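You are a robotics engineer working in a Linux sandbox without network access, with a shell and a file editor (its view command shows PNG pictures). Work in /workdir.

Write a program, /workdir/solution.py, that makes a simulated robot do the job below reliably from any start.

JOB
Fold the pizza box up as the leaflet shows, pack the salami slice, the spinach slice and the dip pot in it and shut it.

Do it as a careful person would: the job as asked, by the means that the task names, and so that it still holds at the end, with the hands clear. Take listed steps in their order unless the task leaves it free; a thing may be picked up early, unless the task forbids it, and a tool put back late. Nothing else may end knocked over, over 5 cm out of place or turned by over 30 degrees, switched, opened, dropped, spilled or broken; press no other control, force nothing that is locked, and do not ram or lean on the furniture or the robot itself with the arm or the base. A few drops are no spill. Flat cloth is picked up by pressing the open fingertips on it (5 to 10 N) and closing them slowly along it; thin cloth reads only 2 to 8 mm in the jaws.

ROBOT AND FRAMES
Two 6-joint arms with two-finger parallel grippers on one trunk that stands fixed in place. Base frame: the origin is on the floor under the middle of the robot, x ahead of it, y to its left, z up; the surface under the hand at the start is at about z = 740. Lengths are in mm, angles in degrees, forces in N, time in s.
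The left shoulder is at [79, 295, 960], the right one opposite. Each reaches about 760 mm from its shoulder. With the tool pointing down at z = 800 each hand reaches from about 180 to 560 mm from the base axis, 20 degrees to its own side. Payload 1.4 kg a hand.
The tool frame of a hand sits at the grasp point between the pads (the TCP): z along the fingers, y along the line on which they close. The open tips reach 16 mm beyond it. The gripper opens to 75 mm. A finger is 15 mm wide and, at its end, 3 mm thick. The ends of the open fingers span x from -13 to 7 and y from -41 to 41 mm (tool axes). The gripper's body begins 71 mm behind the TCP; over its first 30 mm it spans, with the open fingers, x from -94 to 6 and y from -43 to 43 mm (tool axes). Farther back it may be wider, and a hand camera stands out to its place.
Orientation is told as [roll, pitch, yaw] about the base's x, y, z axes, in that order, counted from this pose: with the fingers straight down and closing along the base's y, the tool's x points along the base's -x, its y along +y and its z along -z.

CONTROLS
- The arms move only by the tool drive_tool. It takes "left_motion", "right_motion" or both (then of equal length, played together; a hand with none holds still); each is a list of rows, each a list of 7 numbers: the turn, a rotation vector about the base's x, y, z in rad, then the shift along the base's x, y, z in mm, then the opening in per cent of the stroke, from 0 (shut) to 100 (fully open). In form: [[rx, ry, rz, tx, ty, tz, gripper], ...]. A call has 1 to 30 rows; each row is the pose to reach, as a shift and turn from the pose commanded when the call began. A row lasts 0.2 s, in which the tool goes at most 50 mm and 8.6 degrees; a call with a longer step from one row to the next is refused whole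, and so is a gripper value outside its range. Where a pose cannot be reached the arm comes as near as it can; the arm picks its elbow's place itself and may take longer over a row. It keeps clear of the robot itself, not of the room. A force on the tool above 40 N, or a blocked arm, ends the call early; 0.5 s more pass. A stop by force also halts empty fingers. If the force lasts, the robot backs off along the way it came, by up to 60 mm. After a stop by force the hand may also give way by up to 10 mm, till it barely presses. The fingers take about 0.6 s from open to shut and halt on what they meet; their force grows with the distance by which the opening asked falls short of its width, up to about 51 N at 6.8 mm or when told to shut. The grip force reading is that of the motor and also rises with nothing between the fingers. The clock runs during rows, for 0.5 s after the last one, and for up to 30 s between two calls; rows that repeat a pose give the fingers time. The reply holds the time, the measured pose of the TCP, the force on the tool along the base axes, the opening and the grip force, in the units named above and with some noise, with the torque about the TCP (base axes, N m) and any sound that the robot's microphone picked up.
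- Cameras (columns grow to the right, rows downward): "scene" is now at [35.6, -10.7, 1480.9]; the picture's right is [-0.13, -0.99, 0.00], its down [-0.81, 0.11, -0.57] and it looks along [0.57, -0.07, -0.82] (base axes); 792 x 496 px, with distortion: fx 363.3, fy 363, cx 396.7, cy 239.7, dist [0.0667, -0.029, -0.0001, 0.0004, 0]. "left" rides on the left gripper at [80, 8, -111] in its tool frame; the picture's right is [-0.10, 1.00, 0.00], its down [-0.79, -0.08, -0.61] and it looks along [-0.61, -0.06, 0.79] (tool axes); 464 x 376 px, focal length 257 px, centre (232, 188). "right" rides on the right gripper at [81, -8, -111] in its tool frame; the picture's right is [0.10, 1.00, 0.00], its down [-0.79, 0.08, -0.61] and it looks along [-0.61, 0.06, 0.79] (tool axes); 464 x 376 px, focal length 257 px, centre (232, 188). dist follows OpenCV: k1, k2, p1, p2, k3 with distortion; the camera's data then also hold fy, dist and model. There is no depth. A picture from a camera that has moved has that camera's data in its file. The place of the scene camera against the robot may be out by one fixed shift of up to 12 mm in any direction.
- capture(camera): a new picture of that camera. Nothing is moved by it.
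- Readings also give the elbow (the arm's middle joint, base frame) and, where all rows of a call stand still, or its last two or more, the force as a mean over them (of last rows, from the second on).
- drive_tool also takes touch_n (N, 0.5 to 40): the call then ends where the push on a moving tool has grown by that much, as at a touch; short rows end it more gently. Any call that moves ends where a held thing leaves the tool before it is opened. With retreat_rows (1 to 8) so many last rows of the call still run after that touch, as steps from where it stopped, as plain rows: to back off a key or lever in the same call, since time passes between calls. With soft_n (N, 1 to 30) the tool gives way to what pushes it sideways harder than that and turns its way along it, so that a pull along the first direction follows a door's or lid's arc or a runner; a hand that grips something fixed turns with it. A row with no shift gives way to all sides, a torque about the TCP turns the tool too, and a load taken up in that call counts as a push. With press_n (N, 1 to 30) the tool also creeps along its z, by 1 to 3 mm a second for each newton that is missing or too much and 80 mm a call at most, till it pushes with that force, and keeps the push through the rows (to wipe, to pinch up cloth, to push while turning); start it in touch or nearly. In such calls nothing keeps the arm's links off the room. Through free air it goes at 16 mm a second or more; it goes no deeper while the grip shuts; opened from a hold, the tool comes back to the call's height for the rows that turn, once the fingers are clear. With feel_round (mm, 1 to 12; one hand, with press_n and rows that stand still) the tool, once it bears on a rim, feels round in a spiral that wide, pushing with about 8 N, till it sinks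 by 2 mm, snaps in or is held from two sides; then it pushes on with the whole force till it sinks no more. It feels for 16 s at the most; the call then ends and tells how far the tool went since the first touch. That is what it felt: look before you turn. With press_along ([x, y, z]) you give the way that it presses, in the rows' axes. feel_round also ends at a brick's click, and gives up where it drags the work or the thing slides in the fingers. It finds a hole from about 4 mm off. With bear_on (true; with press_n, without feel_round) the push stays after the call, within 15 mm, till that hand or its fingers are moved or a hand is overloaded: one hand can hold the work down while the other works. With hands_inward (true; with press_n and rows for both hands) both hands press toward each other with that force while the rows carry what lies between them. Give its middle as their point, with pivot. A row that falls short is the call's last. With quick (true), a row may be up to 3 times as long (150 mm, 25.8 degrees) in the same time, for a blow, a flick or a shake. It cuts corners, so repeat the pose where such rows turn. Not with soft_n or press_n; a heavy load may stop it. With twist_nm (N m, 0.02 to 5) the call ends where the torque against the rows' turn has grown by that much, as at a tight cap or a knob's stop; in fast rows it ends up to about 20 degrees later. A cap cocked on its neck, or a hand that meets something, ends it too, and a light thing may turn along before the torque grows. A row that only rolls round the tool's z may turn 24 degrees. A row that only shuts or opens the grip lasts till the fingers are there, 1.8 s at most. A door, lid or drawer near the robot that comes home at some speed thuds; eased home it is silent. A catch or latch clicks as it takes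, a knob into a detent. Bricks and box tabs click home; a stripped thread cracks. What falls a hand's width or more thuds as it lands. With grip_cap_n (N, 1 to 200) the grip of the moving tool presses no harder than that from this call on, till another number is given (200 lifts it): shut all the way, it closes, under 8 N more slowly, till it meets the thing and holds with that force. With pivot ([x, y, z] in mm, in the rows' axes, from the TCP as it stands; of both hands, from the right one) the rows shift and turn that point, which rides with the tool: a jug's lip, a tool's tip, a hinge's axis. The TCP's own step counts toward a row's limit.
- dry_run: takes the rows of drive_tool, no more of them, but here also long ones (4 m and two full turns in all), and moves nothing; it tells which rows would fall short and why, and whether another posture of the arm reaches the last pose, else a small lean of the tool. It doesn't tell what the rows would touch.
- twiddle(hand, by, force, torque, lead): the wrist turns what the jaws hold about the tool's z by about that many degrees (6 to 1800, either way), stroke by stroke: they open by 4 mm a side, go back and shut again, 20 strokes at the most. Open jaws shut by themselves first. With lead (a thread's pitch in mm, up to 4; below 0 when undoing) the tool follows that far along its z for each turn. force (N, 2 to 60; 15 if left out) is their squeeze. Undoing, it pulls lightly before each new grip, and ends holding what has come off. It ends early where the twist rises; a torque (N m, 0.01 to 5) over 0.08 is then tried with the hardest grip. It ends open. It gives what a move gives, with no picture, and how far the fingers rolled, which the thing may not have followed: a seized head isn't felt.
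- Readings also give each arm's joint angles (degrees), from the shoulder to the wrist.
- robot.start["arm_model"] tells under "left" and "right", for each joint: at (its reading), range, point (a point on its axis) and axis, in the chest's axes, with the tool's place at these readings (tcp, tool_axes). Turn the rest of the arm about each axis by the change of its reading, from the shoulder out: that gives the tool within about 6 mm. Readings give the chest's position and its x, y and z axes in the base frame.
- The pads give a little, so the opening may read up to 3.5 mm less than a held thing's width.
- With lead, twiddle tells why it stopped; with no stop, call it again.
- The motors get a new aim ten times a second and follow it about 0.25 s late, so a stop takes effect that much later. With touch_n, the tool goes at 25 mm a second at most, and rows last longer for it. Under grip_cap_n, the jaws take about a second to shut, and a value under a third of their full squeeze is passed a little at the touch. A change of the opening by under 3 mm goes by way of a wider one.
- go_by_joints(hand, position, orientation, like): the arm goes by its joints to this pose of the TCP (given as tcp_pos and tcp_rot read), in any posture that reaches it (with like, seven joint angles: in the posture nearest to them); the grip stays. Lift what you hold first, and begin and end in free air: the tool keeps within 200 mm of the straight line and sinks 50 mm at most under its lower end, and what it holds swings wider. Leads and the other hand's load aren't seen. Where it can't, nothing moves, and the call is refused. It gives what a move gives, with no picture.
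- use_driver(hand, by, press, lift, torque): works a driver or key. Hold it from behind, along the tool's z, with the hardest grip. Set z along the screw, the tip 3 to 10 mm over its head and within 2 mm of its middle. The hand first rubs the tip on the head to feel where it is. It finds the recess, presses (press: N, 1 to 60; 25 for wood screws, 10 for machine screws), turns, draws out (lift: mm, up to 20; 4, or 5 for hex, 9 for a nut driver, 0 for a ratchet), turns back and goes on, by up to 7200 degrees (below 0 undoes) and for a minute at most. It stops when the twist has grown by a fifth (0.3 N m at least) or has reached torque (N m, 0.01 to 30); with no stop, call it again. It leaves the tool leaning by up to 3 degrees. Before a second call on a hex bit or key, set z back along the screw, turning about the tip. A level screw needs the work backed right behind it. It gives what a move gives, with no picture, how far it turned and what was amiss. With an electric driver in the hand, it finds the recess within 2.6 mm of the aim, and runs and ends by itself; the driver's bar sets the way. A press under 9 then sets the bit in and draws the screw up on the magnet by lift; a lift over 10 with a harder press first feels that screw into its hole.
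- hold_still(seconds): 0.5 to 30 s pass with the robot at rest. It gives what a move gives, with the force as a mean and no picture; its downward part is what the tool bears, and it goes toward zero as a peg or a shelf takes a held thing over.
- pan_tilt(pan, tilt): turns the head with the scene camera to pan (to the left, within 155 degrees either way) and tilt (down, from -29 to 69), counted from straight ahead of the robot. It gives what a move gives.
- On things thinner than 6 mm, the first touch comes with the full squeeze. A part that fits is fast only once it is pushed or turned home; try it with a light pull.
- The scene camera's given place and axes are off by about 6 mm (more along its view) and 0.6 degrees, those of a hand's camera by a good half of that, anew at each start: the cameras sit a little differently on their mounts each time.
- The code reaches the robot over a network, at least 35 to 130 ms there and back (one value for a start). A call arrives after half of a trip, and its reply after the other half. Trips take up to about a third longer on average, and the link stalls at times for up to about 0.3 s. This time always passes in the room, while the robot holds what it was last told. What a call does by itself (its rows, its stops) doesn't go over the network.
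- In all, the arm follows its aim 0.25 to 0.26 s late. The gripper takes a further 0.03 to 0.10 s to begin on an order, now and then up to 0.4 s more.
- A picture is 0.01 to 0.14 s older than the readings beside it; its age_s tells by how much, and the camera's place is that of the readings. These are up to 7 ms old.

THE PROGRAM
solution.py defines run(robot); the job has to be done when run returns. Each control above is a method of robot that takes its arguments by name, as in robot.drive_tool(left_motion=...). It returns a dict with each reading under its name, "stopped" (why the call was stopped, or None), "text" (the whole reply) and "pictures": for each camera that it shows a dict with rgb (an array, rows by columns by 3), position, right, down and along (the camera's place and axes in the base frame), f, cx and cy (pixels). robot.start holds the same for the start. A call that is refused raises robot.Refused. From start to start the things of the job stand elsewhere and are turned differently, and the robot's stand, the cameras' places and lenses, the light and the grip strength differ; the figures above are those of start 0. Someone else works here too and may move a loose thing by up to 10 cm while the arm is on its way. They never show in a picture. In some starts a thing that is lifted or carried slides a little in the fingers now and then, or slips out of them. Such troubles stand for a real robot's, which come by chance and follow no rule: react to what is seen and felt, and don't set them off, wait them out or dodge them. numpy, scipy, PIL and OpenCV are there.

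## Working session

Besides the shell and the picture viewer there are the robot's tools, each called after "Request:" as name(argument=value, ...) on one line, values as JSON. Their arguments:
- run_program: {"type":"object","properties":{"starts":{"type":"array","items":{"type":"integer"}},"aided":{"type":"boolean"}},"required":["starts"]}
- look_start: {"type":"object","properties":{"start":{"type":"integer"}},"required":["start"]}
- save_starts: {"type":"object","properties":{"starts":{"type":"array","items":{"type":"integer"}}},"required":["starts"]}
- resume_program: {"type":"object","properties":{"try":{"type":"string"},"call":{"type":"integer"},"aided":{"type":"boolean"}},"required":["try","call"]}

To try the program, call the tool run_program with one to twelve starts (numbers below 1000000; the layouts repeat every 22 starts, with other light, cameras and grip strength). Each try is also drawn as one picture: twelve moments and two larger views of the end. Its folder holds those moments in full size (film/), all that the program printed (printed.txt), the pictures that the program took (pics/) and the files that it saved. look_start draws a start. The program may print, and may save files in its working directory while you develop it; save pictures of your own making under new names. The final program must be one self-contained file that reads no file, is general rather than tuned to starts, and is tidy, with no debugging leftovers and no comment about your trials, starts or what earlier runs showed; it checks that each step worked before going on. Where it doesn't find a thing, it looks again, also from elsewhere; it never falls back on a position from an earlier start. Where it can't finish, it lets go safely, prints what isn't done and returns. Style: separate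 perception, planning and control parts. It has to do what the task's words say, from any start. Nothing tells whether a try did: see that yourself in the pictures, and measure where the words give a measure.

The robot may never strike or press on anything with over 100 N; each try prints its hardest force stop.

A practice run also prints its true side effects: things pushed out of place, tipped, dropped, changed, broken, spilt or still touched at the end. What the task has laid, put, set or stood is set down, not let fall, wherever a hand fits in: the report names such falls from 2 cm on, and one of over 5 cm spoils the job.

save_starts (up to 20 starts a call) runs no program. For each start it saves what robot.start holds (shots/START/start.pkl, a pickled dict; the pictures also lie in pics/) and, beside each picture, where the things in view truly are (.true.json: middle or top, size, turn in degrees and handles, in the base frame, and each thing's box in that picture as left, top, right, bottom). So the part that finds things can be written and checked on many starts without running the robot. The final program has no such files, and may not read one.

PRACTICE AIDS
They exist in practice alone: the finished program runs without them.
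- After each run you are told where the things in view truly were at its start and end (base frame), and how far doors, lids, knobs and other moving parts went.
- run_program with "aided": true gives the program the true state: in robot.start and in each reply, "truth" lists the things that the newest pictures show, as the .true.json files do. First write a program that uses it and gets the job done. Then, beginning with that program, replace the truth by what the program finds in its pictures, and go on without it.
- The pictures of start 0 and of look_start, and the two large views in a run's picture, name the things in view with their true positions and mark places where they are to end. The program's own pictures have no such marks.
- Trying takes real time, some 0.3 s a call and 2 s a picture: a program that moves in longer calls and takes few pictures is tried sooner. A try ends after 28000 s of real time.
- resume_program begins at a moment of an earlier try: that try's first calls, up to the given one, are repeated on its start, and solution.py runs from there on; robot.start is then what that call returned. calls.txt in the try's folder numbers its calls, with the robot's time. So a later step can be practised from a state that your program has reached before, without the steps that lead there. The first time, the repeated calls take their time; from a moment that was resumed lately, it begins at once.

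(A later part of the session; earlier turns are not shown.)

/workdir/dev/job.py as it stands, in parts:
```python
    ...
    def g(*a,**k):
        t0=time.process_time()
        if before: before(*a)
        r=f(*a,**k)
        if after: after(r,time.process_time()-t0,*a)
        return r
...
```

Request:
run_program(starts=[24,25,26,22,37,38,35,28], aided=true)

```text
start 24: the program ran to its end; ended at 1137 s after 401 calls; force stops 1, the hardest at 40 N; side effects: pizza box on the floor; picture: runs/088_start24/film.png
truly, at the start (base frame, mm): pizza box middle [393.0, 113.0, 741.0], turned 47.0 degrees; salami slice middle [577.0, -106.0, 760.0], turned -117.0 degrees; pizza box inside top [391.0, 114.0, 743.0], turned 47.0 degrees; spinach slice middle [655.0, -151.0, 760.0], turned -123.0 degrees; dip pot middle [734.0, -191.0, 762.0], turned -110.0 degrees; pizza box back wall middle [304.0, 196.0, 741.0], turned to -0.0 degrees (shut 90.0, open 0.0); pizza box left back ear middle [225.0, 111.0, 741.0], turned to 0.0 degrees (shut 90.0, open 0.0); pizza box left side middle [313.0, 28.0, 741.0], turned to 0.0 degrees (shut 90.0, open 0.0); pizza box lid middle [220.0, 275.0, 741.0], turned to 0.0 degrees (shut 90.0, open 0.0); pizza box right back ear middle [384.0, 280.0, 741.0], turned to 0.0 degrees (shut 90.0, open 0.0); pizza box left lid wing middle [144.0, 200.0, 741.0], turned to 0.0 degrees (shut 90.0, open 0.0); pizza box right side middle [472.0, 197.0, 741.0], turned to 0.0 degrees (shut 90.0, open 0.0); pizza box front wall middle [481.0, 30.0, 741.0], turned to -0.0 degrees (shut 90.0, open 0.0); pizza box right lid wing middle [290.0, 355.0, 741.0], turned to 0.0 degrees (shut 90.0, open 0.0); pizza box left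 front ear middle [402.0, -56.0, 741.0], turned to -0.0 degrees (shut 90.0, open 0.0); pizza box wall top middle [501.0, 11.0, 741.0], turned to -0.0 degrees (shut 90.0, open 0.0)
truly, at the end (base frame, mm): pizza box middle [415.0, -363.0, 2.0], turned 149.0 degrees; salami slice middle [577.0, -106.0, 760.0], turned -117.0 degrees; pizza box inside top [414.0, -364.0, 3.0], turned 149.0 degrees; spinach slice middle [655.0, -151.0, 760.0], turned -123.0 degrees; dip pot middle [734.0, -191.0, 762.0], turned -110.0 degrees; pizza box leaflet middle [605.0, 340.0, 873.0], turned -40.0 degrees
truly, parts that move: pizza box back wall turns from 90 (shut) to 0 (open) degrees: -0 at the start, -0 to 2.5 on the way, 2.4 at the end; pizza box left back ear turns from 90 (shut) to 0 (open) degrees: 0 at the start, -11.2 to 0 on the way, -0.1 at the end; pizza box left side turns from 90 (shut) to 0 (open) degrees: 0 at the start, 0 to 141.3 on the way, 84 at the end; pizza box lid turns from 90 (shut) to 0 (open) degrees: 0 at the start, -0.1 to 10.4 on the way, 2.5 at the end; pizza box right back ear turns from 90 (shut) to 0 (open) degrees: 0 at the start, -12.6 to 0.6 on the way, 0.6 at the end; pizza box left lid wing turns from 90 (shut) to 0 (open) degrees: 0 at the start, 0 to 0.1 on the way, 0.1 at the end; pizza box right side turns from 90 (shut) to 0 (open) degrees: 0 at the start, 0 to 142 on the way, 84.4 at the end; pizza box front wall turns from 90 (shut) to 0 (open) degrees: -0 at the start, -0.2 to 90.6 on the way, 40.8 at the end
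Not done: roll the front wall, and what comes after it (the box cannot be made out).

start 25: the program ran to its end; ended at 2043 s after 884 calls; force stops 1, the hardest at 40 N; side effects: none; picture: runs/088_start25/film.png
truly, at the start (base frame, mm): pizza box middle [352.0, 240.0, 741.0], turned 75.0 degrees; salami slice middle [653.0, 136.0, 760.0], turned 174.0 degrees; pizza box inside top [350.0, 241.0, 743.0], turned 75.0 degrees; spinach slice middle [639.0, 47.0, 760.0], turned 168.0 degrees; dip pot middle [631.0, -41.0, 762.0], turned -179.0 degrees; pizza box left side middle [322.0, 128.0, 741.0], turned to 0.0 degrees (shut 90.0, open 0.0); pizza box back wall middle [235.0, 271.0, 741.0], turned to -0.0 degrees (shut 90.0, open 0.0); pizza box left back ear middle [205.0, 159.0, 741.0], turned to 0.0 degrees (shut 90.0, open 0.0); pizza box right side middle [382.0, 352.0, 741.0], turned to 0.0 degrees (shut 90.0, open 0.0); pizza box front wall middle [469.0, 209.0, 741.0], turned to -0.0 degrees (shut 90.0, open 0.0); pizza box wall top middle [496.0, 202.0, 741.0], turned to -0.0 degrees (shut 90.0, open 0.0); pizza box left front ear middle [440.0, 96.0, 741.0], turned to -0.0 degrees (shut 90.0, open 0.0); pizza box right back ear middle [265.0, 383.0, 741.0], turned to 0.0 degrees (shut 90.0, open 0.0); pizza box inner wall middle [523.0, 195.0, 741.0], turned to 0.0 degrees (shut 90.0, open 0.0); pizza box right front ear middle [500.0, 321.0, 741.0], turned to -0.0 degrees (shut 90.0, open 0.0); pizza box lid middle [123.0, 301.0, 741.0], turned to 0.0 degrees (shut 90.0, open 0.0)
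truly, at the end (base frame, mm): pizza box middle [397.0, 25.0, 742.0], turned 28.0 degrees; salami slice middle [653.0, 136.0, 760.0], turned 174.0 degrees; pizza box inside top [396.0, 26.0, 743.0], turned 28.0 degrees; spinach slice middle [639.0, 47.0, 760.0], turned 168.0 degrees; dip pot middle [631.0, -41.0, 762.0], turned -179.0 degrees; pizza box right lid wing middle [361.0, 278.0, 761.0], turned to 91.1 degrees (shut 90.0, open 0.0); pizza box lid flap middle [237.0, 326.0, 757.0], turned to 51.3 degrees (shut 90.0, open 0.0); pizza box lid middle [286.0, 234.0, 741.0], turned to 0.1 degrees (shut 90.0, open 0.0); pizza box left lid wing middle [206.0, 196.0, 761.0], turned to 85.2 degrees (shut 90.0, open 0.0); pizza box right back ear middle [409.0, 139.0, 767.0], turned to 85.3 degrees (shut 90.0, open 0.0); pizza box leaflet middle [533.0, 471.0, 873.0], turned -36.0 degrees; pizza box back wall middle [340.0, 132.0, 742.0], turned to -0.2 degrees (shut 90.0, open 0.0); pizza box left back ear middle [295.0, 78.0, 767.0], turned to 86.3 degrees (shut 90.0, open 0.0); pizza box left front ear middle [385.0, -87.0, 767.0], turned to 89.6 degrees (shut 90.0, open 0.0); pizza box wall top middle [440.0, -58.0, 791.0], turned to 78.3 degrees (shut 90.0, open 0.0); pizza box left side middle [315.0, -19.0, 766.0], turned to 88.6 degrees (shut 90.0, open 0.0)
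truly, parts that move: pizza box left side turns from 90 (shut) to 0 (open) degrees: 0 at the start, 0 to 142.8 on the way, 88.6 at the end; pizza box back wall turns from 90 (shut) to 0 (open) degrees: -0 at the start, -0.4 to 0.6 on the way, -0.2 at the end; pizza box left back ear turns from 90 (shut) to 0 (open) degrees: 0 at the start, -14.4 to 148.2 on the way, 86.3 at the end; pizza box right side turns from 90 (shut) to 0 (open) degrees: 0 at the start, 0 to 142.4 on the way, 88.6 at the end; pizza box front wall turns from 90 (shut) to 0 (open) degrees: -0 at the start, -0.3 to 90.5 on the way, 89.5 at the end; pizza box wall top turns from 90 (shut) to 0 (open) degrees: -0 at the start, -1 to 80.6 on the way, 78.3 at the end; pizza box left front ear turns from 90 (shut) to 0 (open) degrees: -0 at the start, -14.2 to 143.4 on the way, 89.6 at the end; pizza box right back ear turns from 90 (shut) to 0 (open) degrees: 0 at the start, -13.6 to 146.6 on the way, 85.3 at the end
Not done: raise the lid, and what comes after it (a move ended early: stopped in row 3 (right hand): the force on the tool passed its limit at 40 N (the readings are from after the stop); the commanded pose is now the measured one).

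start 26: the program ran to its end; ended at 1280 s after 518 calls; force stops 0; side effects: none; picture: runs/088_start26/film.png
truly, at the start (base frame, mm): pizza box middle [282.0, 148.0, 741.0], turned 56.0 degrees; salami slice middle [652.0, -135.0, 760.0], turned 66.0 degrees; pizza box inside top [281.0, 149.0, 743.0], turned 56.0 degrees; spinach slice middle [572.0, -94.0, 760.0], turned 60.0 degrees; dip pot middle [491.0, -59.0, 762.0], turned 73.0 degrees; pizza box right side middle [347.0, 245.0, 741.0], turned to 0.0 degrees (shut 90.0, open 0.0); pizza box back wall middle [181.0, 216.0, 741.0], turned to -0.0 degrees (shut 90.0, open 0.0); pizza box front wall middle [383.0, 81.0, 741.0], turned to -0.0 degrees (shut 90.0, open 0.0); pizza box left side middle [217.0, 52.0, 741.0], turned to 0.0 degrees (shut 90.0, open 0.0); pizza box right back ear middle [246.0, 312.0, 741.0], turned to 0.0 degrees (shut 90.0, open 0.0); pizza box wall top middle [406.0, 65.0, 741.0], turned to -0.0 degrees (shut 90.0, open 0.0); pizza box right front ear middle [448.0, 176.0, 741.0], turned to -0.0 degrees (shut 90.0, open 0.0); pizza box inner wall middle [429.0, 50.0, 741.0], turned to 0.0 degrees (shut 90.0, open 0.0); pizza box left front ear middle [319.0, -17.0, 741.0], turned to -0.0 degrees (shut 90.0, open 0.0); pizza box leaflet middle [475.0, 394.0, 873.0], turned -42.0 degrees; pizza box left lid wing middle [23.0, 194.0, 741.0], turned to 0.0 degrees (shut 90.0, open 0.0)
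truly, at the end (base frame, mm): pizza box middle [353.0, 163.0, 741.0], turned 49.0 degrees; salami slice middle [652.0, -135.0, 760.0], turned 66.0 degrees; pizza box inside top [352.0, 164.0, 743.0], turned 49.0 degrees; spinach slice middle [572.0, -94.0, 760.0], turned 60.0 degrees; dip pot middle [491.0, -59.0, 762.0], turned 73.0 degrees; pizza box leaflet middle [475.0, 394.0, 873.0], turned -42.0 degrees; pizza box right back ear middle [323.0, 274.0, 767.0], turned to 85.1 degrees (shut 90.0, open 0.0); pizza box right side middle [414.0, 232.0, 766.0], turned to 88.5 degrees (shut 90.0, open 0.0); pizza box left back ear middle [237.0, 177.0, 767.0], turned to 81.5 degrees (shut 90.0, open 0.0); pizza box back wall middle [262.0, 242.0, 742.0], turned to 0.0 degrees (shut 90.0, open 0.0); pizza box right lid wing middle [241.0, 401.0, 742.0], turned to 0.1 degrees (shut 90.0, open 0.0); pizza box lid middle [174.0, 318.0, 742.0], turned to -0.0 degrees (shut 90.0, open 0.0); pizza box wall top middle [424.0, 101.0, 791.0], turned to 77.4 degrees (shut 90.0, open 0.0); pizza box left side middle [293.0, 93.0, 766.0], turned to 88.6 degrees (shut 90.0, open 0.0); pizza box inner wall middle [421.0, 104.0, 768.0], turned to 101.6 degrees (shut 90.0, open 0.0); pizza box left lid wing middle [102.0, 240.0, 742.0], turned to 0.2 degrees (shut 90.0, open 0.0)
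truly, parts that move: pizza box right side turns from 90 (shut) to 0 (open) degrees: 0 at the start, 0 to 143.9 on the way, 88.5 at the end; pizza box back wall turns from 90 (shut) to 0 (open) degrees: -0 at the start, -0.5 to 0.1 on the way, 0 at the end; pizza box front wall turns from 90 (shut) to 0 (open) degrees: -0 at the start, -0.4 to 90.5 on the way, 89.6 at the end; pizza box left side turns from 90 (shut) to 0 (open) degrees: 0 at the start, 0 to 143.3 on the way, 88.6 at the end; pizza box right back ear turns from 90 (shut) to 0 (open) degrees: 0 at the start, -17.7 to 143.7 on the way, 85.1 at the end; pizza box wall top turns from 90 (shut) to 0 (open) degrees: -0 at the start, -1.1 to 79.5 on the way, 77.4 at the end; pizza box right front ear turns from 90 (shut) to 0 (open) degrees: -0 at the start, -17.3 to 142.6 on the way, 89.9 at the end; pizza box inner wall turns from 90 (shut) to 0 (open) degrees: 0 at the start, 0 to 122.1 on the way, 101.6 at the end
Not done: fold the lid flap, and what comes after it (there is no place for the box at which the hands can do it).

start 22: the program ran to its end; ended at 2086 s after 876 calls; force stops 0; side effects: none; picture: runs/088_start22/film.png
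truly, at the start (base frame, mm): pizza box middle [328.0, 199.0, 741.0], turned 45.0 degrees; salami slice middle [583.0, -88.0, 760.0], turned -50.0 degrees; pizza box inside top [327.0, 200.0, 743.0], turned 45.0 degrees; spinach slice middle [655.0, -33.0, 760.0], turned -56.0 degrees; dip pot middle [722.0, 24.0, 762.0], turned -43.0 degrees; pizza box front wall middle [414.0, 113.0, 741.0], turned to -0.0 degrees (shut 90.0, open 0.0); pizza box wall top middle [434.0, 94.0, 741.0], turned to -0.0 degrees (shut 90.0, open 0.0); pizza box left side middle [246.0, 117.0, 741.0], turned to 0.0 degrees (shut 90.0, open 0.0); pizza box right side middle [411.0, 281.0, 741.0], turned to 0.0 degrees (shut 90.0, open 0.0); pizza box inner wall middle [453.0, 74.0, 741.0], turned to 0.0 degrees (shut 90.0, open 0.0); pizza box left front ear middle [333.0, 31.0, 741.0], turned to -0.0 degrees (shut 90.0, open 0.0); pizza box right front ear middle [497.0, 194.0, 741.0], turned to -0.0 degrees (shut 90.0, open 0.0); pizza box back wall middle [243.0, 285.0, 741.0], turned to -0.0 degrees (shut 90.0, open 0.0); pizza box right back ear middle [325.0, 367.0, 741.0], turned to 0.0 degrees (shut 90.0, open 0.0); pizza box leaflet middle [551.0, 371.0, 873.0], turned -45.0 degrees; pizza box lid middle [161.0, 367.0, 741.0], turned to 0.0 degrees (shut 90.0, open 0.0)
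truly, at the end (base frame, mm): pizza box middle [390.0, -43.0, 741.0], turned 23.0 degrees; salami slice middle [587.0, -91.0, 760.0], turned -49.0 degrees; pizza box inside top [390.0, -41.0, 743.0], turned 23.0 degrees; spinach slice middle [657.0, -35.0, 760.0], turned -54.0 degrees; dip pot middle [723.0, 23.0, 762.0], turned -41.0 degrees; pizza box lid flap middle [256.0, 269.0, 758.0], turned to 55.6 degrees (shut 90.0, open 0.0); pizza box right lid wing middle [374.0, 212.0, 761.0], turned to 92.6 degrees (shut 90.0, open 0.0); pizza box wall top middle [427.0, -129.0, 791.0], turned to 77.1 degrees (shut 90.0, open 0.0); pizza box leaflet middle [551.0, 371.0, 873.0], turned -45.0 degrees; pizza box lid middle [296.0, 175.0, 741.0], turned to -0.0 degrees (shut 90.0, open 0.0); pizza box left lid wing middle [214.0, 143.0, 761.0], turned to 87.3 degrees (shut 90.0, open 0.0); pizza box front wall middle [429.0, -132.0, 766.0], turned to 89.6 degrees (shut 90.0, open 0.0); pizza box inner wall middle [426.0, -125.0, 768.0], turned to 101.9 degrees (shut 90.0, open 0.0); pizza box left side middle [306.0, -79.0, 766.0], turned to 89.0 degrees (shut 90.0, open 0.0); pizza box right back ear middle [411.0, 72.0, 767.0], turned to 80.8 degrees (shut 90.0, open 0.0); pizza box right front ear middle [485.0, -104.0, 767.0], turned to 89.6 degrees (shut 90.0, open 0.0)
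truly, parts that move: pizza box front wall turns from 90 (shut) to 0 (open) degrees: -0 at the start, -0.3 to 90.6 on the way, 89.6 at the end; pizza box wall top turns from 90 (shut) to 0 (open) degrees: -0 at the start, -1.1 to 79.5 on the way, 77.1 at the end; pizza box left side turns from 90 (shut) to 0 (open) degrees: 0 at the start, 0 to 143.6 on the way, 89 at the end; pizza box right side turns from 90 (shut) to 0 (open) degrees: 0 at the start, 0 to 143 on the way, 88.6 at the end; pizza box inner wall turns from 90 (shut) to 0 (open) degrees: 0 at the start, 0 to 124.2 on the way, 101.9 at the end; pizza box left front ear turns from 90 (shut) to 0 (open) degrees: -0 at the start, -16.3 to 143.6 on the way, 89.6 at the end; pizza box right front ear turns from 90 (shut) to 0 (open) degrees: -0 at the start, -14.5 to 142.7 on the way, 89.6 at the end; pizza box back wall turns from 90 (shut) to 0 (open) degrees: -0 at the start, -0.8 to 0.2 on the way, 0 at the end
Not done: raise the lid, and what comes after it (it did not hold).

start 37: the program ran to its end; ended at 1932 s after 882 calls; force stops 0; side effects: none; picture: runs/088_start37/film.png
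truly, at the start (base frame, mm): pizza box middle [322.0, 103.0, 741.0], turned 24.0 degrees; salami slice middle [590.0, -319.0, 760.0], turned 62.0 degrees; pizza box inside top [322.0, 104.0, 743.0], turned 24.0 degrees; spinach slice middle [513.0, -273.0, 760.0], turned 56.0 degrees; dip pot middle [435.0, -232.0, 762.0], turned 69.0 degrees; pizza box left side middle [216.0, 55.0, 741.0], turned to 0.0 degrees (shut 90.0, open 0.0); pizza box left front ear middle [267.0, -57.0, 741.0], turned to -0.0 degrees (shut 90.0, open 0.0); pizza box front wall middle [372.0, -8.0, 741.0], turned to -0.0 degrees (shut 90.0, open 0.0); pizza box wall top middle [384.0, -33.0, 741.0], turned to -0.0 degrees (shut 90.0, open 0.0); dark wooden board middle [515.0, -274.0, 745.0], turned 59.0 degrees; pizza box inner wall middle [395.0, -58.0, 741.0], turned to 0.0 degrees (shut 90.0, open 0.0); pizza box left back ear middle [167.0, 165.0, 741.0], turned to 0.0 degrees (shut 90.0, open 0.0); pizza box back wall middle [272.0, 213.0, 741.0], turned to -0.0 degrees (shut 90.0, open 0.0); pizza box right side middle [428.0, 150.0, 741.0], turned to 0.0 degrees (shut 90.0, open 0.0); pizza box right front ear middle [478.0, 39.0, 741.0], turned to -0.0 degrees (shut 90.0, open 0.0); pizza box right back ear middle [378.0, 260.0, 741.0], turned to 0.0 degrees (shut 90.0, open 0.0)
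truly, at the end (base frame, mm): pizza box middle [377.0, 17.0, 741.0], turned 20.0 degrees; pizza box inside top [376.0, 18.0, 743.0], turned 20.0 degrees; spinach slice middle [331.0, 9.0, 753.0], turned -72.0 degrees; dip pot middle [400.0, -38.0, 762.0], turned 111.0 degrees; pizza box back wall middle [344.0, 109.0, 766.0], turned to 87.1 degrees (shut 90.0, open 0.0); pizza box wall top middle [409.0, -71.0, 791.0], turned to 76.9 degrees (shut 90.0, open 0.0); pizza box left back ear middle [285.0, 83.0, 767.0], turned to 89.4 degrees (shut 90.0, open 0.0); pizza box lid flap middle [406.0, -63.0, 784.0], turned to 89.8 degrees (shut 90.0, open 0.0); dark wooden board middle [515.0, -275.0, 745.0], turned 59.0 degrees; pizza box front wall middle [410.0, -74.0, 766.0], turned to 89.6 degrees (shut 90.0, open 0.0); pizza box inner wall middle [407.0, -68.0, 768.0], turned to 102.0 degrees (shut 90.0, open 0.0); pizza box lid middle [374.0, 24.0, 797.0], turned to 88.6 degrees (shut 90.0, open 0.0); pizza box leaflet middle [634.0, 221.0, 873.0], turned -86.0 degrees; pizza box left lid wing middle [297.0, -9.0, 779.0], turned to 98.2 degrees (shut 90.0, open 0.0); pizza box left side middle [290.0, -14.0, 766.0], turned to 88.8 degrees (shut 90.0, open 0.0); pizza box right side middle [464.0, 48.0, 766.0], turned to 88.8 degrees (shut 90.0, open 0.0)
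truly, parts that move: pizza box left side turns from 90 (shut) to 0 (open) degrees: 0 at the start, 0 to 141.9 on the way, 88.8 at the end; pizza box left front ear turns from 90 (shut) to 0 (open) degrees: -0 at the start, -12.3 to 143.7 on the way, 89.6 at the end; pizza box front wall turns from 90 (shut) to 0 (open) degrees: -0 at the start, -0.1 to 90.5 on the way, 89.6 at the end; pizza box wall top turns from 90 (shut) to 0 (open) degrees: -0 at the start, -0.3 to 80.2 on the way, 76.9 at the end; pizza box inner wall turns from 90 (shut) to 0 (open) degrees: 0 at the start, 0 to 121.2 on the way, 102 at the end; pizza box left back ear turns from 90 (shut) to 0 (open) degrees: 0 at the start, -12.5 to 148.6 on the way, 89.4 at the end; pizza box back wall turns from 90 (shut) to 0 (open) degrees: -0 at the start, -0.4 to 90.6 on the way, 87.1 at the end; pizza box right side turns from 90 (shut) to 0 (open) degrees: 0 at the start, 0 to 142.4 on the way, 88.8 at the end
The box is folded, packed and shut.

start 38: the program ran to its end; ended at 2098 s after 909 calls; force stops 1, the hardest at 40 N; side effects: none; picture: runs/088_start38/film.png
truly, at the start (base frame, mm): pizza box middle [396.0, 28.0, 741.0], turned 29.0 degrees; salami slice middle [472.0, -278.0, 760.0], turned -94.0 degrees; pizza box inside top [395.0, 30.0, 743.0], turned 29.0 degrees; spinach slice middle [561.0, -289.0, 760.0], turned -100.0 degrees; dip pot middle [649.0, -295.0, 762.0], turned -87.0 degrees; pizza box left side middle [294.0, -28.0, 741.0], turned to 0.0 degrees (shut 90.0, open 0.0); pizza box left back ear middle [235.0, 77.0, 741.0], turned to 0.0 degrees (shut 90.0, open 0.0); pizza box back wall middle [336.0, 134.0, 741.0], turned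 to -0.0 degrees (shut 90.0, open 0.0); pizza box left front ear middle [354.0, -135.0, 741.0], turned to -0.0 degrees (shut 90.0, open 0.0); pizza box left lid wing middle [186.0, 187.0, 741.0], turned to 0.0 degrees (shut 90.0, open 0.0); pizza box lid middle [280.0, 235.0, 741.0], turned to 0.0 degrees (shut 90.0, open 0.0); pizza box front wall middle [455.0, -78.0, 741.0], turned to -0.0 degrees (shut 90.0, open 0.0); pizza box right side middle [497.0, 85.0, 741.0], turned to 0.0 degrees (shut 90.0, open 0.0); pizza box right back ear middle [438.0, 190.0, 741.0], turned to 0.0 degrees (shut 90.0, open 0.0); pizza box wall top middle [468.0, -102.0, 741.0], turned to -0.0 degrees (shut 90.0, open 0.0); pizza box inner wall middle [482.0, -126.0, 741.0], turned to -0.0 degrees (shut 90.0, open 0.0)
truly, at the end (base frame, mm): salami slice middle [378.0, -36.0, 753.0], turned 98.0 degrees; pizza box inside top [422.0, -58.0, 743.0], turned 9.0 degrees; spinach slice middle [467.0, -33.0, 753.0], turned -83.0 degrees; dip pot middle [432.0, -116.0, 755.0], turned -2.0 degrees; pizza box wall top middle [437.0, -152.0, 791.0], turned to 77.1 degrees (shut 90.0, open 0.0); pizza box front wall middle [437.0, -155.0, 766.0], turned to 89.6 degrees (shut 90.0, open 0.0); pizza box inner wall middle [436.0, -148.0, 768.0], turned to 101.9 degrees (shut 90.0, open 0.0); pizza box lid flap middle [436.0, -144.0, 766.0], turned to 85.9 degrees (shut 90.0, open 0.0); pizza box left side middle [332.0, -74.0, 766.0], turned to 89.5 degrees (shut 90.0, open 0.0); pizza box left lid wing middle [337.0, -69.0, 769.0], turned to 92.2 degrees (shut 90.0, open 0.0); pizza box lid middle [422.0, -53.0, 788.0], turned to 93.9 degrees (shut 90.0, open 0.0); dark wooden board middle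 [558.0, -288.0, 745.0], turned -97.0 degrees; pizza box back wall middle [408.0, 37.0, 766.0], turned to 87.5 degrees (shut 90.0, open 0.0)
truly, parts that move: pizza box left side turns from 90 (shut) to 0 (open) degrees: 0 at the start, 0 to 139.9 on the way, 89.5 at the end; pizza box left back ear turns from 90 (shut) to 0 (open) degrees: 0 at the start, -10.3 to 151.2 on the way, 89.7 at the end; pizza box back wall turns from 90 (shut) to 0 (open) degrees: -0 at the start, -0.4 to 90.5 on the way, 87.5 at the end; pizza box left front ear turns from 90 (shut) to 0 (open) degrees: -0 at the start, -10.2 to 143.1 on the way, 89.6 at the end; pizza box left lid wing turns from 90 (shut) to 0 (open) degrees: 0 at the start, 0 to 164.5 on the way, 92.2 at the end; pizza box lid turns from 90 (shut) to 0 (open) degrees: 0 at the start, -0.3 to 93.9 on the way, 93.9 at the end; pizza box front wall turns from 90 (shut) to 0 (open) degrees: -0 at the start, -0.2 to 90.6 on the way, 89.6 at the end; pizza box right side turns from 90 (shut) to 0 (open) degrees: 0 at the start, 0 to 143 on the way, 89.4 at the end
The box is folded, packed and shut.

start 35: the program ran to its end; ended at 2195 s after 969 calls; force stops 0; side effects: none; picture: runs/088_start35/film.png
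truly, at the start (base frame, mm): pizza box middle [392.0, 114.0, 741.0], turned 71.0 degrees; salami slice middle [686.0, 10.0, 760.0], turned 171.0 degrees; pizza box inside top [391.0, 115.0, 743.0], turned 71.0 degrees; spinach slice middle [668.0, -78.0, 760.0], turned 165.0 degrees; dip pot middle [654.0, -165.0, 762.0], turned 178.0 degrees; pizza box back wall middle [277.0, 154.0, 741.0], turned to -0.0 degrees (shut 90.0, open 0.0); pizza box right side middle [430.0, 224.0, 741.0], turned to 0.0 degrees (shut 90.0, open 0.0); pizza box right back ear middle [315.0, 263.0, 741.0], turned to 0.0 degrees (shut 90.0, open 0.0); pizza box left side middle [355.0, 4.0, 741.0], turned to 0.0 degrees (shut 90.0, open 0.0); pizza box front wall middle [507.0, 75.0, 741.0], turned to -0.0 degrees (shut 90.0, open 0.0); pizza box left back ear middle [240.0, 44.0, 741.0], turned to 0.0 degrees (shut 90.0, open 0.0); pizza box right front ear middle [546.0, 185.0, 741.0], turned to -0.0 degrees (shut 90.0, open 0.0); pizza box wall top middle [533.0, 66.0, 741.0], turned to -0.0 degrees (shut 90.0, open 0.0); pizza box lid middle [168.0, 191.0, 741.0], turned to -0.0 degrees (shut 90.0, open 0.0); pizza box inner wall middle [559.0, 57.0, 741.0], turned to 0.0 degrees (shut 90.0, open 0.0); pizza box left front ear middle [471.0, -35.0, 741.0], turned to -0.0 degrees (shut 90.0, open 0.0)
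truly, at the end (base frame, mm): pizza box middle [371.0, 47.0, 741.0], turned 28.0 degrees; salami slice middle [686.0, 10.0, 760.0], turned 171.0 degrees; pizza box inside top [371.0, 49.0, 743.0], turned 28.0 degrees; spinach slice middle [668.0, -78.0, 760.0], turned 165.0 degrees; dip pot middle [654.0, -165.0, 762.0], turned 178.0 degrees; pizza box right lid wing middle [336.0, 301.0, 761.0], turned to 88.6 degrees (shut 90.0, open 0.0); pizza box lid flap middle [213.0, 347.0, 758.0], turned to 57.3 degrees (shut 90.0, open 0.0); pizza box lid middle [260.0, 257.0, 741.0], turned to -0.0 degrees (shut 90.0, open 0.0); pizza box right back ear middle [384.0, 161.0, 767.0], turned to 87.4 degrees (shut 90.0, open 0.0); pizza box left lid wing middle [183.0, 219.0, 761.0], turned to 93.0 degrees (shut 90.0, open 0.0); pizza box back wall middle [315.0, 154.0, 741.0], turned to -0.0 degrees (shut 90.0, open 0.0); pizza box left back ear middle [270.0, 101.0, 767.0], turned to 86.3 degrees (shut 90.0, open 0.0); pizza box left front ear middle [360.0, -65.0, 767.0], turned to 89.8 degrees (shut 90.0, open 0.0); pizza box leaflet middle [584.0, 441.0, 873.0], turned -30.0 degrees; pizza box right side middle [453.0, 90.0, 766.0], turned to 88.6 degrees (shut 90.0, open 0.0); pizza box wall top middle [415.0, -36.0, 791.0], turned to 77.2 degrees (shut 90.0, open 0.0)
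truly, parts that move: pizza box back wall turns from 90 (shut) to 0 (open) degrees: -0 at the start, -0.2 to 0.2 on the way, -0 at the end; pizza box right side turns from 90 (shut) to 0 (open) degrees: 0 at the start, 0 to 140.5 on the way, 88.6 at the end; pizza box right back ear turns from 90 (shut) to 0 (open) degrees: 0 at the start, -9.5 to 150.3 on the way, 87.4 at the end; pizza box left side turns from 90 (shut) to 0 (open) degrees: 0 at the start, 0 to 142.4 on the way, 88.5 at the end; pizza box front wall turns from 90 (shut) to 0 (open) degrees: -0 at the start, -0.4 to 90.5 on the way, 89.6 at the end; pizza box left back ear turns from 90 (shut) to 0 (open) degrees: 0 at the start, -13.6 to 148.1 on the way, 86.3 at the end; pizza box right front ear turns from 90 (shut) to 0 (open) degrees: -0 at the start, -9.2 to 142.2 on the way, 89.7 at the end; pizza box wall top turns from 90 (shut) to 0 (open) degrees: -0 at the start, -0.9 to 79.7 on the way, 77.2 at the end
Not done: raise the lid, and what comes after it (a move ended early: stopped in row 15 (right hand): the arm was blocked (arm near the robot's body); the commanded pose is now the measured one).

start 28: the program ran to its end; ended at 2429 s after 1040 calls; force stops 2, the hardest at 40 N; side effects: none; picture: runs/088_start28/film.png
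truly, at the start (base frame, mm): pizza box middle [380.0, 190.0, 741.0], turned 80.0 degrees; salami slice middle [590.0, -153.0, 760.0], turned -20.0 degrees; pizza box inside top [378.0, 190.0, 743.0], turned 80.0 degrees; spinach slice middle [626.0, -70.0, 760.0], turned -26.0 degrees; dip pot middle [657.0, 13.0, 762.0], turned -13.0 degrees; pizza box left side middle [358.0, 76.0, 741.0], turned to 0.0 degrees (shut 90.0, open 0.0); pizza box back wall middle [260.0, 212.0, 741.0], turned to -0.0 degrees (shut 90.0, open 0.0); pizza box front wall middle [499.0, 168.0, 741.0], turned to -0.0 degrees (shut 90.0, open 0.0); pizza box left back ear middle [240.0, 98.0, 741.0], turned to 0.0 degrees (shut 90.0, open 0.0); pizza box right side middle [401.0, 304.0, 741.0], turned to 0.0 degrees (shut 90.0, open 0.0); pizza box left front ear middle [479.0, 54.0, 741.0], turned to -0.0 degrees (shut 90.0, open 0.0); pizza box wall top middle [526.0, 163.0, 741.0], turned to -0.0 degrees (shut 90.0, open 0.0); pizza box right back ear middle [282.0, 326.0, 741.0], turned to 0.0 degrees (shut 90.0, open 0.0); pizza box inner wall middle [553.0, 158.0, 741.0], turned to 0.0 degrees (shut 90.0, open 0.0); pizza box right front ear middle [521.0, 282.0, 741.0], turned to -0.0 degrees (shut 90.0, open 0.0); pizza box leaflet middle [513.0, 470.0, 873.0], turned -40.0 degrees
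truly, at the end (base frame, mm): pizza box middle [401.0, 36.0, 741.0], turned 29.0 degrees; salami slice middle [590.0, -153.0, 760.0], turned -20.0 degrees; pizza box inside top [400.0, 38.0, 743.0], turned 29.0 degrees; spinach slice middle [626.0, -70.0, 760.0], turned -26.0 degrees; dip pot middle [657.0, 13.0, 762.0], turned -13.0 degrees; pizza box right lid wing middle [359.0, 288.0, 761.0], turned to 98.8 degrees (shut 90.0, open 0.0); pizza box lid flap middle [238.0, 334.0, 759.0], turned to 58.1 degrees (shut 90.0, open 0.0); pizza box lid middle [287.0, 245.0, 741.0], turned to -0.0 degrees (shut 90.0, open 0.0); pizza box left lid wing middle [209.0, 205.0, 761.0], turned to 88.5 degrees (shut 90.0, open 0.0); pizza box right back ear middle [411.0, 153.0, 767.0], turned to 80.4 degrees (shut 90.0, open 0.0); pizza box leaflet middle [513.0, 470.0, 873.0], turned -40.0 degrees; pizza box back wall middle [343.0, 143.0, 741.0], turned to 0.0 degrees (shut 90.0, open 0.0); pizza box left back ear middle [298.0, 89.0, 767.0], turned to 85.3 degrees (shut 90.0, open 0.0); pizza box left front ear middle [390.0, -76.0, 767.0], turned to 89.9 degrees (shut 90.0, open 0.0); pizza box wall top middle [446.0, -46.0, 791.0], turned to 77.1 degrees (shut 90.0, open 0.0); pizza box right side middle [482.0, 80.0, 766.0], turned to 88.6 degrees (shut 90.0, open 0.0)
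truly, parts that move: pizza box left side turns from 90 (shut) to 0 (open) degrees: 0 at the start, 0 to 141.5 on the way, 88.5 at the end; pizza box back wall turns from 90 (shut) to 0 (open) degrees: -0 at the start, -0.4 to 0.2 on the way, 0 at the end; pizza box front wall turns from 90 (shut) to 0 (open) degrees: -0 at the start, -0.3 to 90.6 on the way, 89.6 at the end; pizza box left back ear turns from 90 (shut) to 0 (open) degrees: 0 at the start, -11.7 to 146.4 on the way, 85.3 at the end; pizza box right side turns from 90 (shut) to 0 (open) degrees: 0 at the start, 0 to 142.7 on the way, 88.6 at the end; pizza box left front ear turns from 90 (shut) to 0 (open) degrees: -0 at the start, -11.4 to 142.5 on the way, 89.9 at the end; pizza box wall top turns from 90 (shut) to 0 (open) degrees: -0 at the start, -0.5 to 80.1 on the way, 77.1 at the end; pizza box right back ear turns from 90 (shut) to 0 (open) degrees: 0 at the start, -14.3 to 138.8 on the way, 80.4 at the end
Not done: raise the lid, and what comes after it (it did not hold).
```

```bash
cd /workdir/dev; cat > lf <<'E'
#!/bin/bash
# lf RUN START [FROM [TO]] : log lines, plain moves dropped unless ALL=1
f=$(printf "/workdir/runs/%03d_start%s/log.txt" $((10#$1)) $2)
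awk -v a=${3:-0} -v b=${4:-99999} '{if($1~/^[0-9]+$/)n=$1; else if($1=="==")n=$2; if(n>=a&&n<=b)print}' $f | if [ -n "$ALL" ]; then cat; else grep -v "^[0-9]*\( [lr] g[-0-9/]* F[-0-9,]* @[-0-9,]*\)*$"; fi | sed 's/(the readings are from after the stop); the commanded pose is now the measured one//' | cut -c1-${W:-170}
E
chmod +x lf; for s in 24 25 22 35 28 37; do echo $s $(grep "^==" ../runs/088_start$s/log.txt | awk '{printf "%s:%s ",$2,substr($3,1,2) substr($5,1,1) substr($6,1,1) substr($7,1,1)}'); done; cat /tmp/pm0.txt /tmp/pm1.txt | sed 's/.*\(^[0-9]*\) .*|lf:/\1 lf:/' | cut -c1-500
```

```text
24 24:folsc 43:folsc 60:folsc 80:folsc 97:folsc 111:forsc 130:forsc 149:forsc 166:forsc 182:forsc 199:foiwc 217:foiwc 250:folfe 273:forfe 295:forfe 315:rofwc 348:rofwc 367:rofwc 383:rofwc
25 25:folsc 44:folsc 61:folsc 79:folsc 93:folsc 107:forsc 124:forsc 139:forsc 154:forsc 172:forsc 190:forsc 202:forsc 217:foiwc 232:foiwc 247:folfe 267:folfe 296:forfe 317:forfe 339:rofwc 385:folbe 420:folbe 453:forbe 476:folfc 491:folfc 506:folfc 521:folfc 531:follw 546:follw 563:follw 578:follw 592:follw 608:follw 620:forlw 637:forlw 655:forlw 673:forlw 688:forlw 702:forlw 714:ralc1 744:ralc1 776:ralc1 808:ralc1 842:ralc1 871:ralc2
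22 25:folsc 40:folsc 55:folsc 70:folsc 85:folsc 97:folsc 109:forsc 124:forsc 140:forsc 150:forsc 162:forsc 174:foiwc 193:foiwc 212:folfe 232:forfe 256:forfe 276:rofwc 324:folbe 361:forbe 381:forbe 411:folfc 442:folfc 460:folfc 477:folfc 491:follw 509:follw 524:follw 540:follw 552:forlw 567:forlw 585:forlw 599:forlw 617:forlw 629:forlw 641:ralc1 668:ralc1 708:ralc1 749:ralc1 791:ralc1 834:ralc1
35 26:folsc 44:folsc 64:folsc 84:folsc 103:folsc 117:folsc 134:forsc 154:forsc 171:forsc 191:forsc 211:forsc 225:forsc 241:foiwc 275:foiwc 291:foiwc 308:foiwc 324:folfe 343:forfe 365:forfe 401:rofwc 446:folbe 482:folbe 514:forbe 536:folfc 551:folfc 569:folfc 584:folfc 599:follw 614:follw 631:follw 647:follw 662:follw 678:follw 693:follw 705:forlw 720:forlw 736:forlw 752:forlw 770:forlw 785:forlw 800:forlw 816:forlw 829:ralc1 860:ralc1 888:ralc1 899:ralc2 927:ralc2 938:ralc2
28 24:folsc 41:folsc 61:folsc 81:folsc 93:folsc 107:folsc 124:forsc 143:forsc 158:forsc 171:forsc 184:forsc 196:foiwc 217:foiwc 237:folfe 257:forfe 279:forfe 314:rofwc 363:folbe 395:folbe 431:forbe 451:forbe 483:folfc 501:folfc 516:folfc 533:folfc 544:follw 559:follw 577:follw 593:follw 608:follw 622:follw 654:follw 670:follw 684:follw 699:follw 713:follw 728:forlw 743:forlw 759:forlw 777:forlw 795:forlw 808:forlw 823:ralc1 873:ralc1 910:ralc2 942:ralc2 975:ralc2 1006:ralc2
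37 24:folsc 42:folsc 60:folsc 75:folsc 91:folsc 106:folsc 124:folsc 137:folsc 151:forsc 168:forsc 186:forsc 201:forsc 217:forsc 231:forsc 246:foiwc 268:folfe 288:forfe 309:forfe 327:rofwc 364:folbe 399:folbe 432:forbe 454:folfc 471:folfc 487:folfc 503:folfc 515:folfc 526:follw 543:follw 561:follw 579:follw 594:follw 610:follw 624:follw 638:forlw 655:forlw 670:forlw 685:forlw 703:forlw 717:forlw 732:ralc1 752:pa1 772:pa1 783:pa1 792:pa1 829:pa1 851:pa1
1 lf: l17 ST12[370,20,0] SLl9p l12 |llw: l4 l5 |rlw: l17 l17 |l: ST10[390,100,20] SLl9p l10 ROUTE-3(-3,15)<genexpr>/looks |sal: r7 |spi: r9 |dip: r7 |l: l10 ROUTE-5(12,10)shut_lid/go ROUTE-7(-7,11)looks/park "The box is folded, packed and shut." calls 282 rows 3481 t 317
20 lf: l9 l10 |llw: ST12[450,20,20] SLl9p l14 l13 |rlw: l17 l17 |l: l8 ROUTE-4(-3,9)<genexpr>/looks |dip: r9 |spi: r5 |sal: ST-inf[450,20,30] NONE DRAGr22 |sal: ST10[450,60,0] SLr9p r10 |l: l6 ROUTE-6(12,12)shut_lid/go ROUTE-9(-9,13)<genexpr>/looks "The box is folded, packed and shut." calls 292 rows 3666 t 244
21 lf: l9 l12 |llw: l9 l10 |rlw: l10 l12 |l: ST7[390,160,20] SLl9p l6 ROUTE-4(-4,9)<genexpr>/looks |sal: r8 |spi: r9 |dip: r9 |l: l8 ROUTE-10(-10,11)<genexpr>/looks "The box is folded, packed and shut." calls 293 rows 3742 t 190
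10 lf: l9 l7 |llw: l7 l8 |rlw: l8 l5 |l: ST7[450,120,40] SLl9p l7 ROUTE-4(-4,9)<genexpr>/looks |sal: r6 |spi: ST9[390,60,30] SLl9p r9 |dip: r9 |l: l6 ROUTE-7(-7,11)looks/park "The box is folded, packed and shut." calls 277 rows 3391 t 178
5 lf: ST10[590,220,70] SLl9p l11 l12 |llw: l16 l16 |rlw: l13 l16 |l: ST4[410,160,30] SLl9p ST7[450,140,40] SLl9p l7 ROUTE-5(-3,8)<genexpr>/looks |dip: l9 |spi: r8 |sal: ST10[390,160,10] SLl9p r10 |l: l6 ROUTE-4(10,7)shut_lid/go ROUTE-9(-9,11)<genexpr>/looks "The box is folded, packed and shut." calls 299 rows 3743 t 110
7 lf: ST13[570,120,60] SLl9p l12 l12 |llw: l16 l15 |rlw: l18 l18 |l: ST2[450,200,40] SLl9p ST8[450,140,30] SLl9p l5 ROUTE-3(-3,8)<genexpr>/looks |sal: l7 |spi: ST9[370,120,30] SLl9p r9 |dip: r9 |l: ST11[450,140,20] SLl9p l11 ROUTE-10(-10,11)<genexpr>/looks "The box is folded, packed and shut." calls 301 rows 3841 t 74
```

```bash
cd /workdir/dev; ALL=1 ./lf 88 22 655 668; echo; ALL=1 ./lf 88 25 714 744 | grep -v "^[0-9]* [lr] g75" ; echo;  ./lf 88 35 829 900
```

```text
655 r g0/39 F3,1,16 @50,-39,1
656 l g0/39 F-1,-1,0 @-1,368,70
R 657 l133/141~0 err 1,1,0.2
658 l g0/39 F-1,-1,1 @-1,368,24 r g0/38 F2,1,16 @50,-39,1 left hand out of reach, approached as far as the arm can: row 4 (row 4: the arm would meet the robot's body; sho
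PRINT Trying to raise the lid: a move ended early: out of reach.
659 l g0/40 F0,0,-1 @14,425,88
660 r g0/39 F3,1,-1 @3,-67,15 pb=389,31,25
661 r g0/38 F1,0,0 @-223,-228,260 pb=388,-46,24
663 l g75/0 F-2,1,0 @75,258,142 rbe=81
666 l g75/0 F0,0,0 @70,348,333
667 r g75/0 F-4,-1,1 @-44,154,166
M 668 l23/230~0 r27/177~4 l181/207~0 r159/193~0 err -0,1,-0.5 bw -0(0) l 0(-0)
== 668 raise the lid clock 1537
ST 2.5 370,80,20.0
SL left [-92.1297765    0.          31.49338896] 9 370,80,20.0

== 714 raise the lid clock 1605
ST 4.9 410,80,30.0
SL left [92.13120597 40.         31.49335892] 9 410,80,30.0
715 l g24/0 F-1,1,0 @90,43,101
R 716 l104/131~0 err 1,3,0.4
717 l g24/0 F0,-1,1 @92,42,32
718 l g24/0 F0,-1,0 @93,43,32
719 l g2/55 F1,-1,0 @93,44,31 pb=397,54,21
720 l g24/0 F0,-1,-1 @92,46,97 pb=410,77,29
M 724 l136/140~0 l158/194~0 err -0,2,0.7
A left 4.9 cost 2.0 6s
726 r g0/40 F-2,0,0 @0,-39,73
R 727 r105/109~2 err -0,4,0.7
728 r g0/40 F3,0,16 @0,-39,3
729 l g0/42 F-1,0,1 @-7,373,68
R 730 l85/115~0 err 0,4,0.8
731 l g0/42 F-1,-1,3 @-8,372,8 r g0/41 F0,0,17 @0,-40,3
732 l g0/43 F-1,1,0 @-3,370,8
733 l g0/43 F-3,-1,1 @-4,371,8
734 l g0/42 F1,-1,1 @-5,372,8
735 l g0/42 F1,2,-1 @-5,354,4 r g0/40 F1,-1,17 @0,-39,3 left hand out of reach, approached as far as the arm can: row 3 (row 3: the arm would meet the robot's body; short
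PRINT Trying to raise the lid: a move ended early: out of reach.
736 l g0/42 F-2,-3,1 @7,413,69
737 r g0/41 F-6,-1,1 @-42,-65,20 pb=388,53,25 rbe=86
738 r g0/40 F1,0,-1 @-265,-242,264 pb=395,-14,25 rlw=91
M 744 l161/172~40 l158/170~2 err 2,3,0.5 bw -0(-0) l 0(0)
== 744 raise the lid clock 1675
ST 4.9 410,80,30.0
SL left [92.15065907 40.         31.49294322] 9 410,80,30.0

== 829 raise the lid clock 1840
ST 5.6 410,80,30.0
SL left [-92.2583256  -40.          31.49041417] 9 410,80,30.0
R 831 l104/114~0 err -0,2,0.3
837 l g2/56 F1,-2,0 @-92,-37,32 pb=445,26,14
838 l g24/0 F-2,4,-1 @-92,-37,100 pb=414,77,29
M 843 l156/157~1 r253/261~2 err -1,3,0.4
A left 5.6 cost 2.0 8s
R 845 r92/118~0 err -0,3,0.3
R 848 l101/131~0 err -1,3,0.4
851 l g0/41 F-1,1,1 @-4,359,5 r g0/43 F0,0,16 @-3,4,2 left hand out of reach, approached as far as the arm can: row 2 (row 2: the arm would meet the robot's body; short b
PRINT Trying to raise the lid: a move ended early: out of reach.
853 r g0/43 F2,2,3 @-11,-27,7 pb=416,19,27
854 r g0/43 F1,-1,0 @-218,-221,257 pb=419,-57,22
M 860 l12/191~0 l8/153~1 l165/181~0 l139/165~0 err -0,3,0.6 bw -1(0) l 1(-0)
== 860 raise the lid clock 1913
ST 5.6 410,80,30.0
SL left [-92.26516045  40.          31.49024057] 9 410,80,30.0
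R 862 l118/137~0 err -2,2,0.4
868 l g2/56 F0,2,0 @-94,40,32 pb=418,-57,22
869 l g24/0 F0,0,-2 @-91,44,100 pb=409,73,29
M 873 l141/152~0 l157/205~0 err -1,3,0.4
A left 5.6 cost 2.0 7s
R 876 r95/120~1 err -0,3,0.5
R 879 l88/106~0 err -0,4,0.6
882 l g0/38 F0,0,-1 @-4,363,6 r g0/43 F-1,-1,18 @-3,2,2 left hand out of reach, approached as far as the arm can: row 2 (row 2: the arm would meet the robot's body; short
PRINT Trying to raise the lid: a move ended early: out of reach.
884 r g0/43 F1,0,3 @-13,-33,7 pb=411,19,28
885 l g0/39 F1,1,0 @43,295,327 pb=411,18,27
887 r g75/0 F0,0,0 @-22,82,44 pb=372,44,26 ls=88 right hand out of reach, approached as far as the arm can: row 14 (row 14: the arm would meet the robot's body; short by 
TROUBLE a move ended early: stopped in row 14 (right hand): the arm was blocked (arm near the robot's body); the commanded pose is now the measured one
== 888 raise the lid clock 1991
A left 5.6 cost 2.0 0s
R 891 r13/123~2 err 45,13,3.6
PRINT Trying to raise the lid: the box is not where it was.
M 899 l223/234~0 r241/288~0 err -1,2,0.2 bw 1(0) l -1(-0)
== 899 raise the lid clock 2016
ST 5.6 410,80,30.0
SL left [-92.2752735  -40.          31.48998084] 9 410,80,30.0
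```

```bash
cd /workdir/dev; sed -n 222,348p ../src/a_geom.py; grep -h "out of reach, app" ../runs/088_*/log.txt | sed 's/.* \(left\|right\) hand out of reach, approached as far as the arm can: /\1 /' | cut -c1-150 | sed 's/[0-9]\+/N/g' | sort | uniq -c | sort -rn | head
```

```text
        rest += [elbow + t * (shoulder - elbow) for t in (0.14, 0.28, 0.41, 0.53)]
        return np.concatenate([hand, np.stack(rest, -2)], -2)


ARMS = {name: Arm(name) for name in HANDS}
IDEAL_ARMS = {name: Arm(name) for name in HANDS}
BEAM = np.array([[-65, -405, 798], [160, 405, 893.0]])
CARD = 3.0
BOARD = np.array([140, 250, 10.0])
FOODS = {"salami slice": np.array([50, 112, 20.0]), "spinach slice": np.array([50, 112, 20.0]),
         "dip pot": np.array([51, 51, 24.0])}
LEAFLET_FACE = turn(X, -20) @ UP


class Panel:
    """A convex panel of the flat blank: its crease's middle, the way out from it, and its outline."""

    def __init__(self, parent, crease, out, outline):
        self.parent = parent
        self.crease, self.out = np.array([*crease, CARD / 2]), np.array([*out, 0.0])
        self.axis = np.cross(self.out, UP)
        self.corners = np.array([(x, y, CARD / 2) for x, y in outline])
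        self.length = ((self.corners - self.crease) @ self.out).max()
        edges = np.roll(self.corners, -1, 0) - self.corners
        self.middles = self.corners + edges / 2
        self.normals = np.vstack([unit(np.cross(edges, UP)), UP, -UP])
        self.levels = np.r_[(self.normals[:-2] * self.corners).sum(1), CARD, 0]
        self.cut = np.zeros(len(self.levels), bool)
        counts = (np.linalg.norm(edges, axis=1) / 4).astype(int)
        edge = np.repeat(np.arange(len(edges)), counts)
        shares = np.concatenate([(np.arange(count) + 0.5) / count for count in counts])
        self.rim, self.rim_way = self.corners[edge] + shares[:, None] * edges[edge], unit(edges[edge])
        inner = self.corners.mean(0) + grid(*[np.arange(-60, 61, 30)] * 2, [0])
        self.spots = np.vstack([self.rim[::3], inner[self.outside(inner) < 0]])

    def outside(self, points):
        """About how far points lie outside the panel."""
        return (points @ self.normals.T - self.levels).max(-1)

    def meet(self, eye, rays):
        """How far along each ray it meets the panel, and on which of its faces."""
        speeds = self.normals @ rays.T + 1e-9
        depths = (self.levels - self.normals @ eye)[:, None] / speeds
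        entries = np.where(speeds < 0, depths, -np.inf)
        entry = entries.max(0)
        hit = (entry > 0) & (entry < np.where(speeds > 0, depths, np.inf).min(0))
        return np.where(hit, entry, np.inf), entries.argmax(0)


def blank():
    def whole(*half):
        return [*half, *((-x, y) for x, y in half[::-1])]

    panels = {
        "floor": Panel("", (0, 0), (1, 0), whole((91.5, -96.5), (91.5, 96.5))),
        "front wall": Panel("floor", (0, -96.5), (0, -1), whole((93, -145.5), (93, -96.5))),
        "wall top": Panel("front wall", (0, -145.5), (0, -1), whole((89, -152.5), (89, -145.5))),
        "inner wall": Panel("wall top", (0, -152.5), (0, -1), whole((86, -199.5), (89, -152.5))),
        "back wall": Panel("floor", (0, 96.5), (0, 1), whole((91.5, 96.5), (91.5, 145.5))),
        "lid": Panel("back wall", (0, 145.5), (0, 1), whole((87, 145.5), (87, 329))),
        "lid flap": Panel("lid", (0, 329), (0, 1), whole((82, 329), (71, 369))),
    }
    for name, s in (("right", 1), ("left", -1)):
        def mirror(*points):
            return [(s * x, y) for x, y in points][::s]

        side = name + " side"
        panels[side] = Panel("floor", (s * 91.5, 0), (s, 0), mirror(
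            (91.5, -93.5), (141, -93.5), (141, 93.5), (91.5, 93.5)))
        panels[name + " front ear"] = Panel(side, (s * 116, -93.5), (0, -1), mirror(
            (94, -93.5), (94, -153.5), (128, -153.5), (139.3, -133), (139.3, -93.5)))
        panels[name + " back ear"] = Panel(side, (s * 116, 93.5), (0, 1), mirror(
            (94, 93.5), (139.3, 93.5), (139.3, 128), (128, 148.5), (94, 148.5)))
        panels[name + " lid wing"] = Panel("lid", (s * 87, 250), (s, 0), mirror(
            (87, 148), (100, 154), (112, 167), (121, 181), (128, 196), (128, 308), (87, 322)))
        panels[name + " tab"] = Panel("inner wall", (s * 50, -199.5), (0, -1), mirror(
            (33, -199.5), (33, -202.3), (68, -202.3), (68, -199.5)))
    for name, panel in panels.items():
        joined = [other for key, other in panels.items() if other.parent == name or key == panel.parent]
        beyond = panel.middles + 0.4 * panel.normals[:-2]
        panel.cut[:-2] = np.min([other.outside(beyond) for other in joined], 0) > 0
    return panels


PANELS = blank()


@dataclass
class Box:
    """Where the box lies and how far each crease is folded."""
    where: np.ndarray
    angles: dict = field(default_factory=lambda: dict.fromkeys(PANELS, 0.0))

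    def folded(self, angles):
        return Box(self.where, {**self.angles, **angles})

    def sprung(self, names, share):
        return self.folded({name: share * self.angles[name] for name in names})

    def frames(self):
        """For each panel, the move from its place in the flat blank to its place in the box frame."""
        frames = {"": np.eye(4)}
        for name, panel in PANELS.items():
            frames[name] = frames[panel.parent]
            if self.angles[name]:
                frames[name] = frames[name] @ about(panel.crease, turn(panel.axis, self.angles[name]))
        del frames[""]
        return frames

    def cloud(self, names=PANELS):
        """Points on panels, in the box frame."""
        frames = self.frames()
        return np.vstack([carry(frames[name], PANELS[name].spots) for name in names])

    def meet(self, eye, rays, names=PANELS):
        """How far along each ray (box frame) it meets the box, and how white that looks there:
        1 on a lit face, 0.5 on one in shadow, 0 on a brown cut edge."""
        frames = self.frames()
        nearest, white = np.full(len(rays), np.inf), np.zeros(len(rays))
        for name in names:
            panel, axes = PANELS[name], frames[name][:3, :3]
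            depth, face = panel.meet(carry(invert(frames[name]), eye), rays @ axes)
            low = eye[2] + np.minimum(depth, 1e4) * rays[:, 2] < 10
            lit = (panel.normals @ axes[2])[face] > np.where(low, 0.5, -0.2)
            white = np.where(depth < nearest, ~panel.cut[face] * (0.5 + 0.5 * lit), white)
            nearest = np.minimum(depth, nearest)
        return nearest, white
     21 left row N (row N: the arm would meet the robot's body; short by N.N mm and N.N degrees)
      3 right row N (row N: the arm would meet the robot's body; short by N.N mm and N.N degrees) stopped in row N (right hand): the arm was blocked (arm 
```

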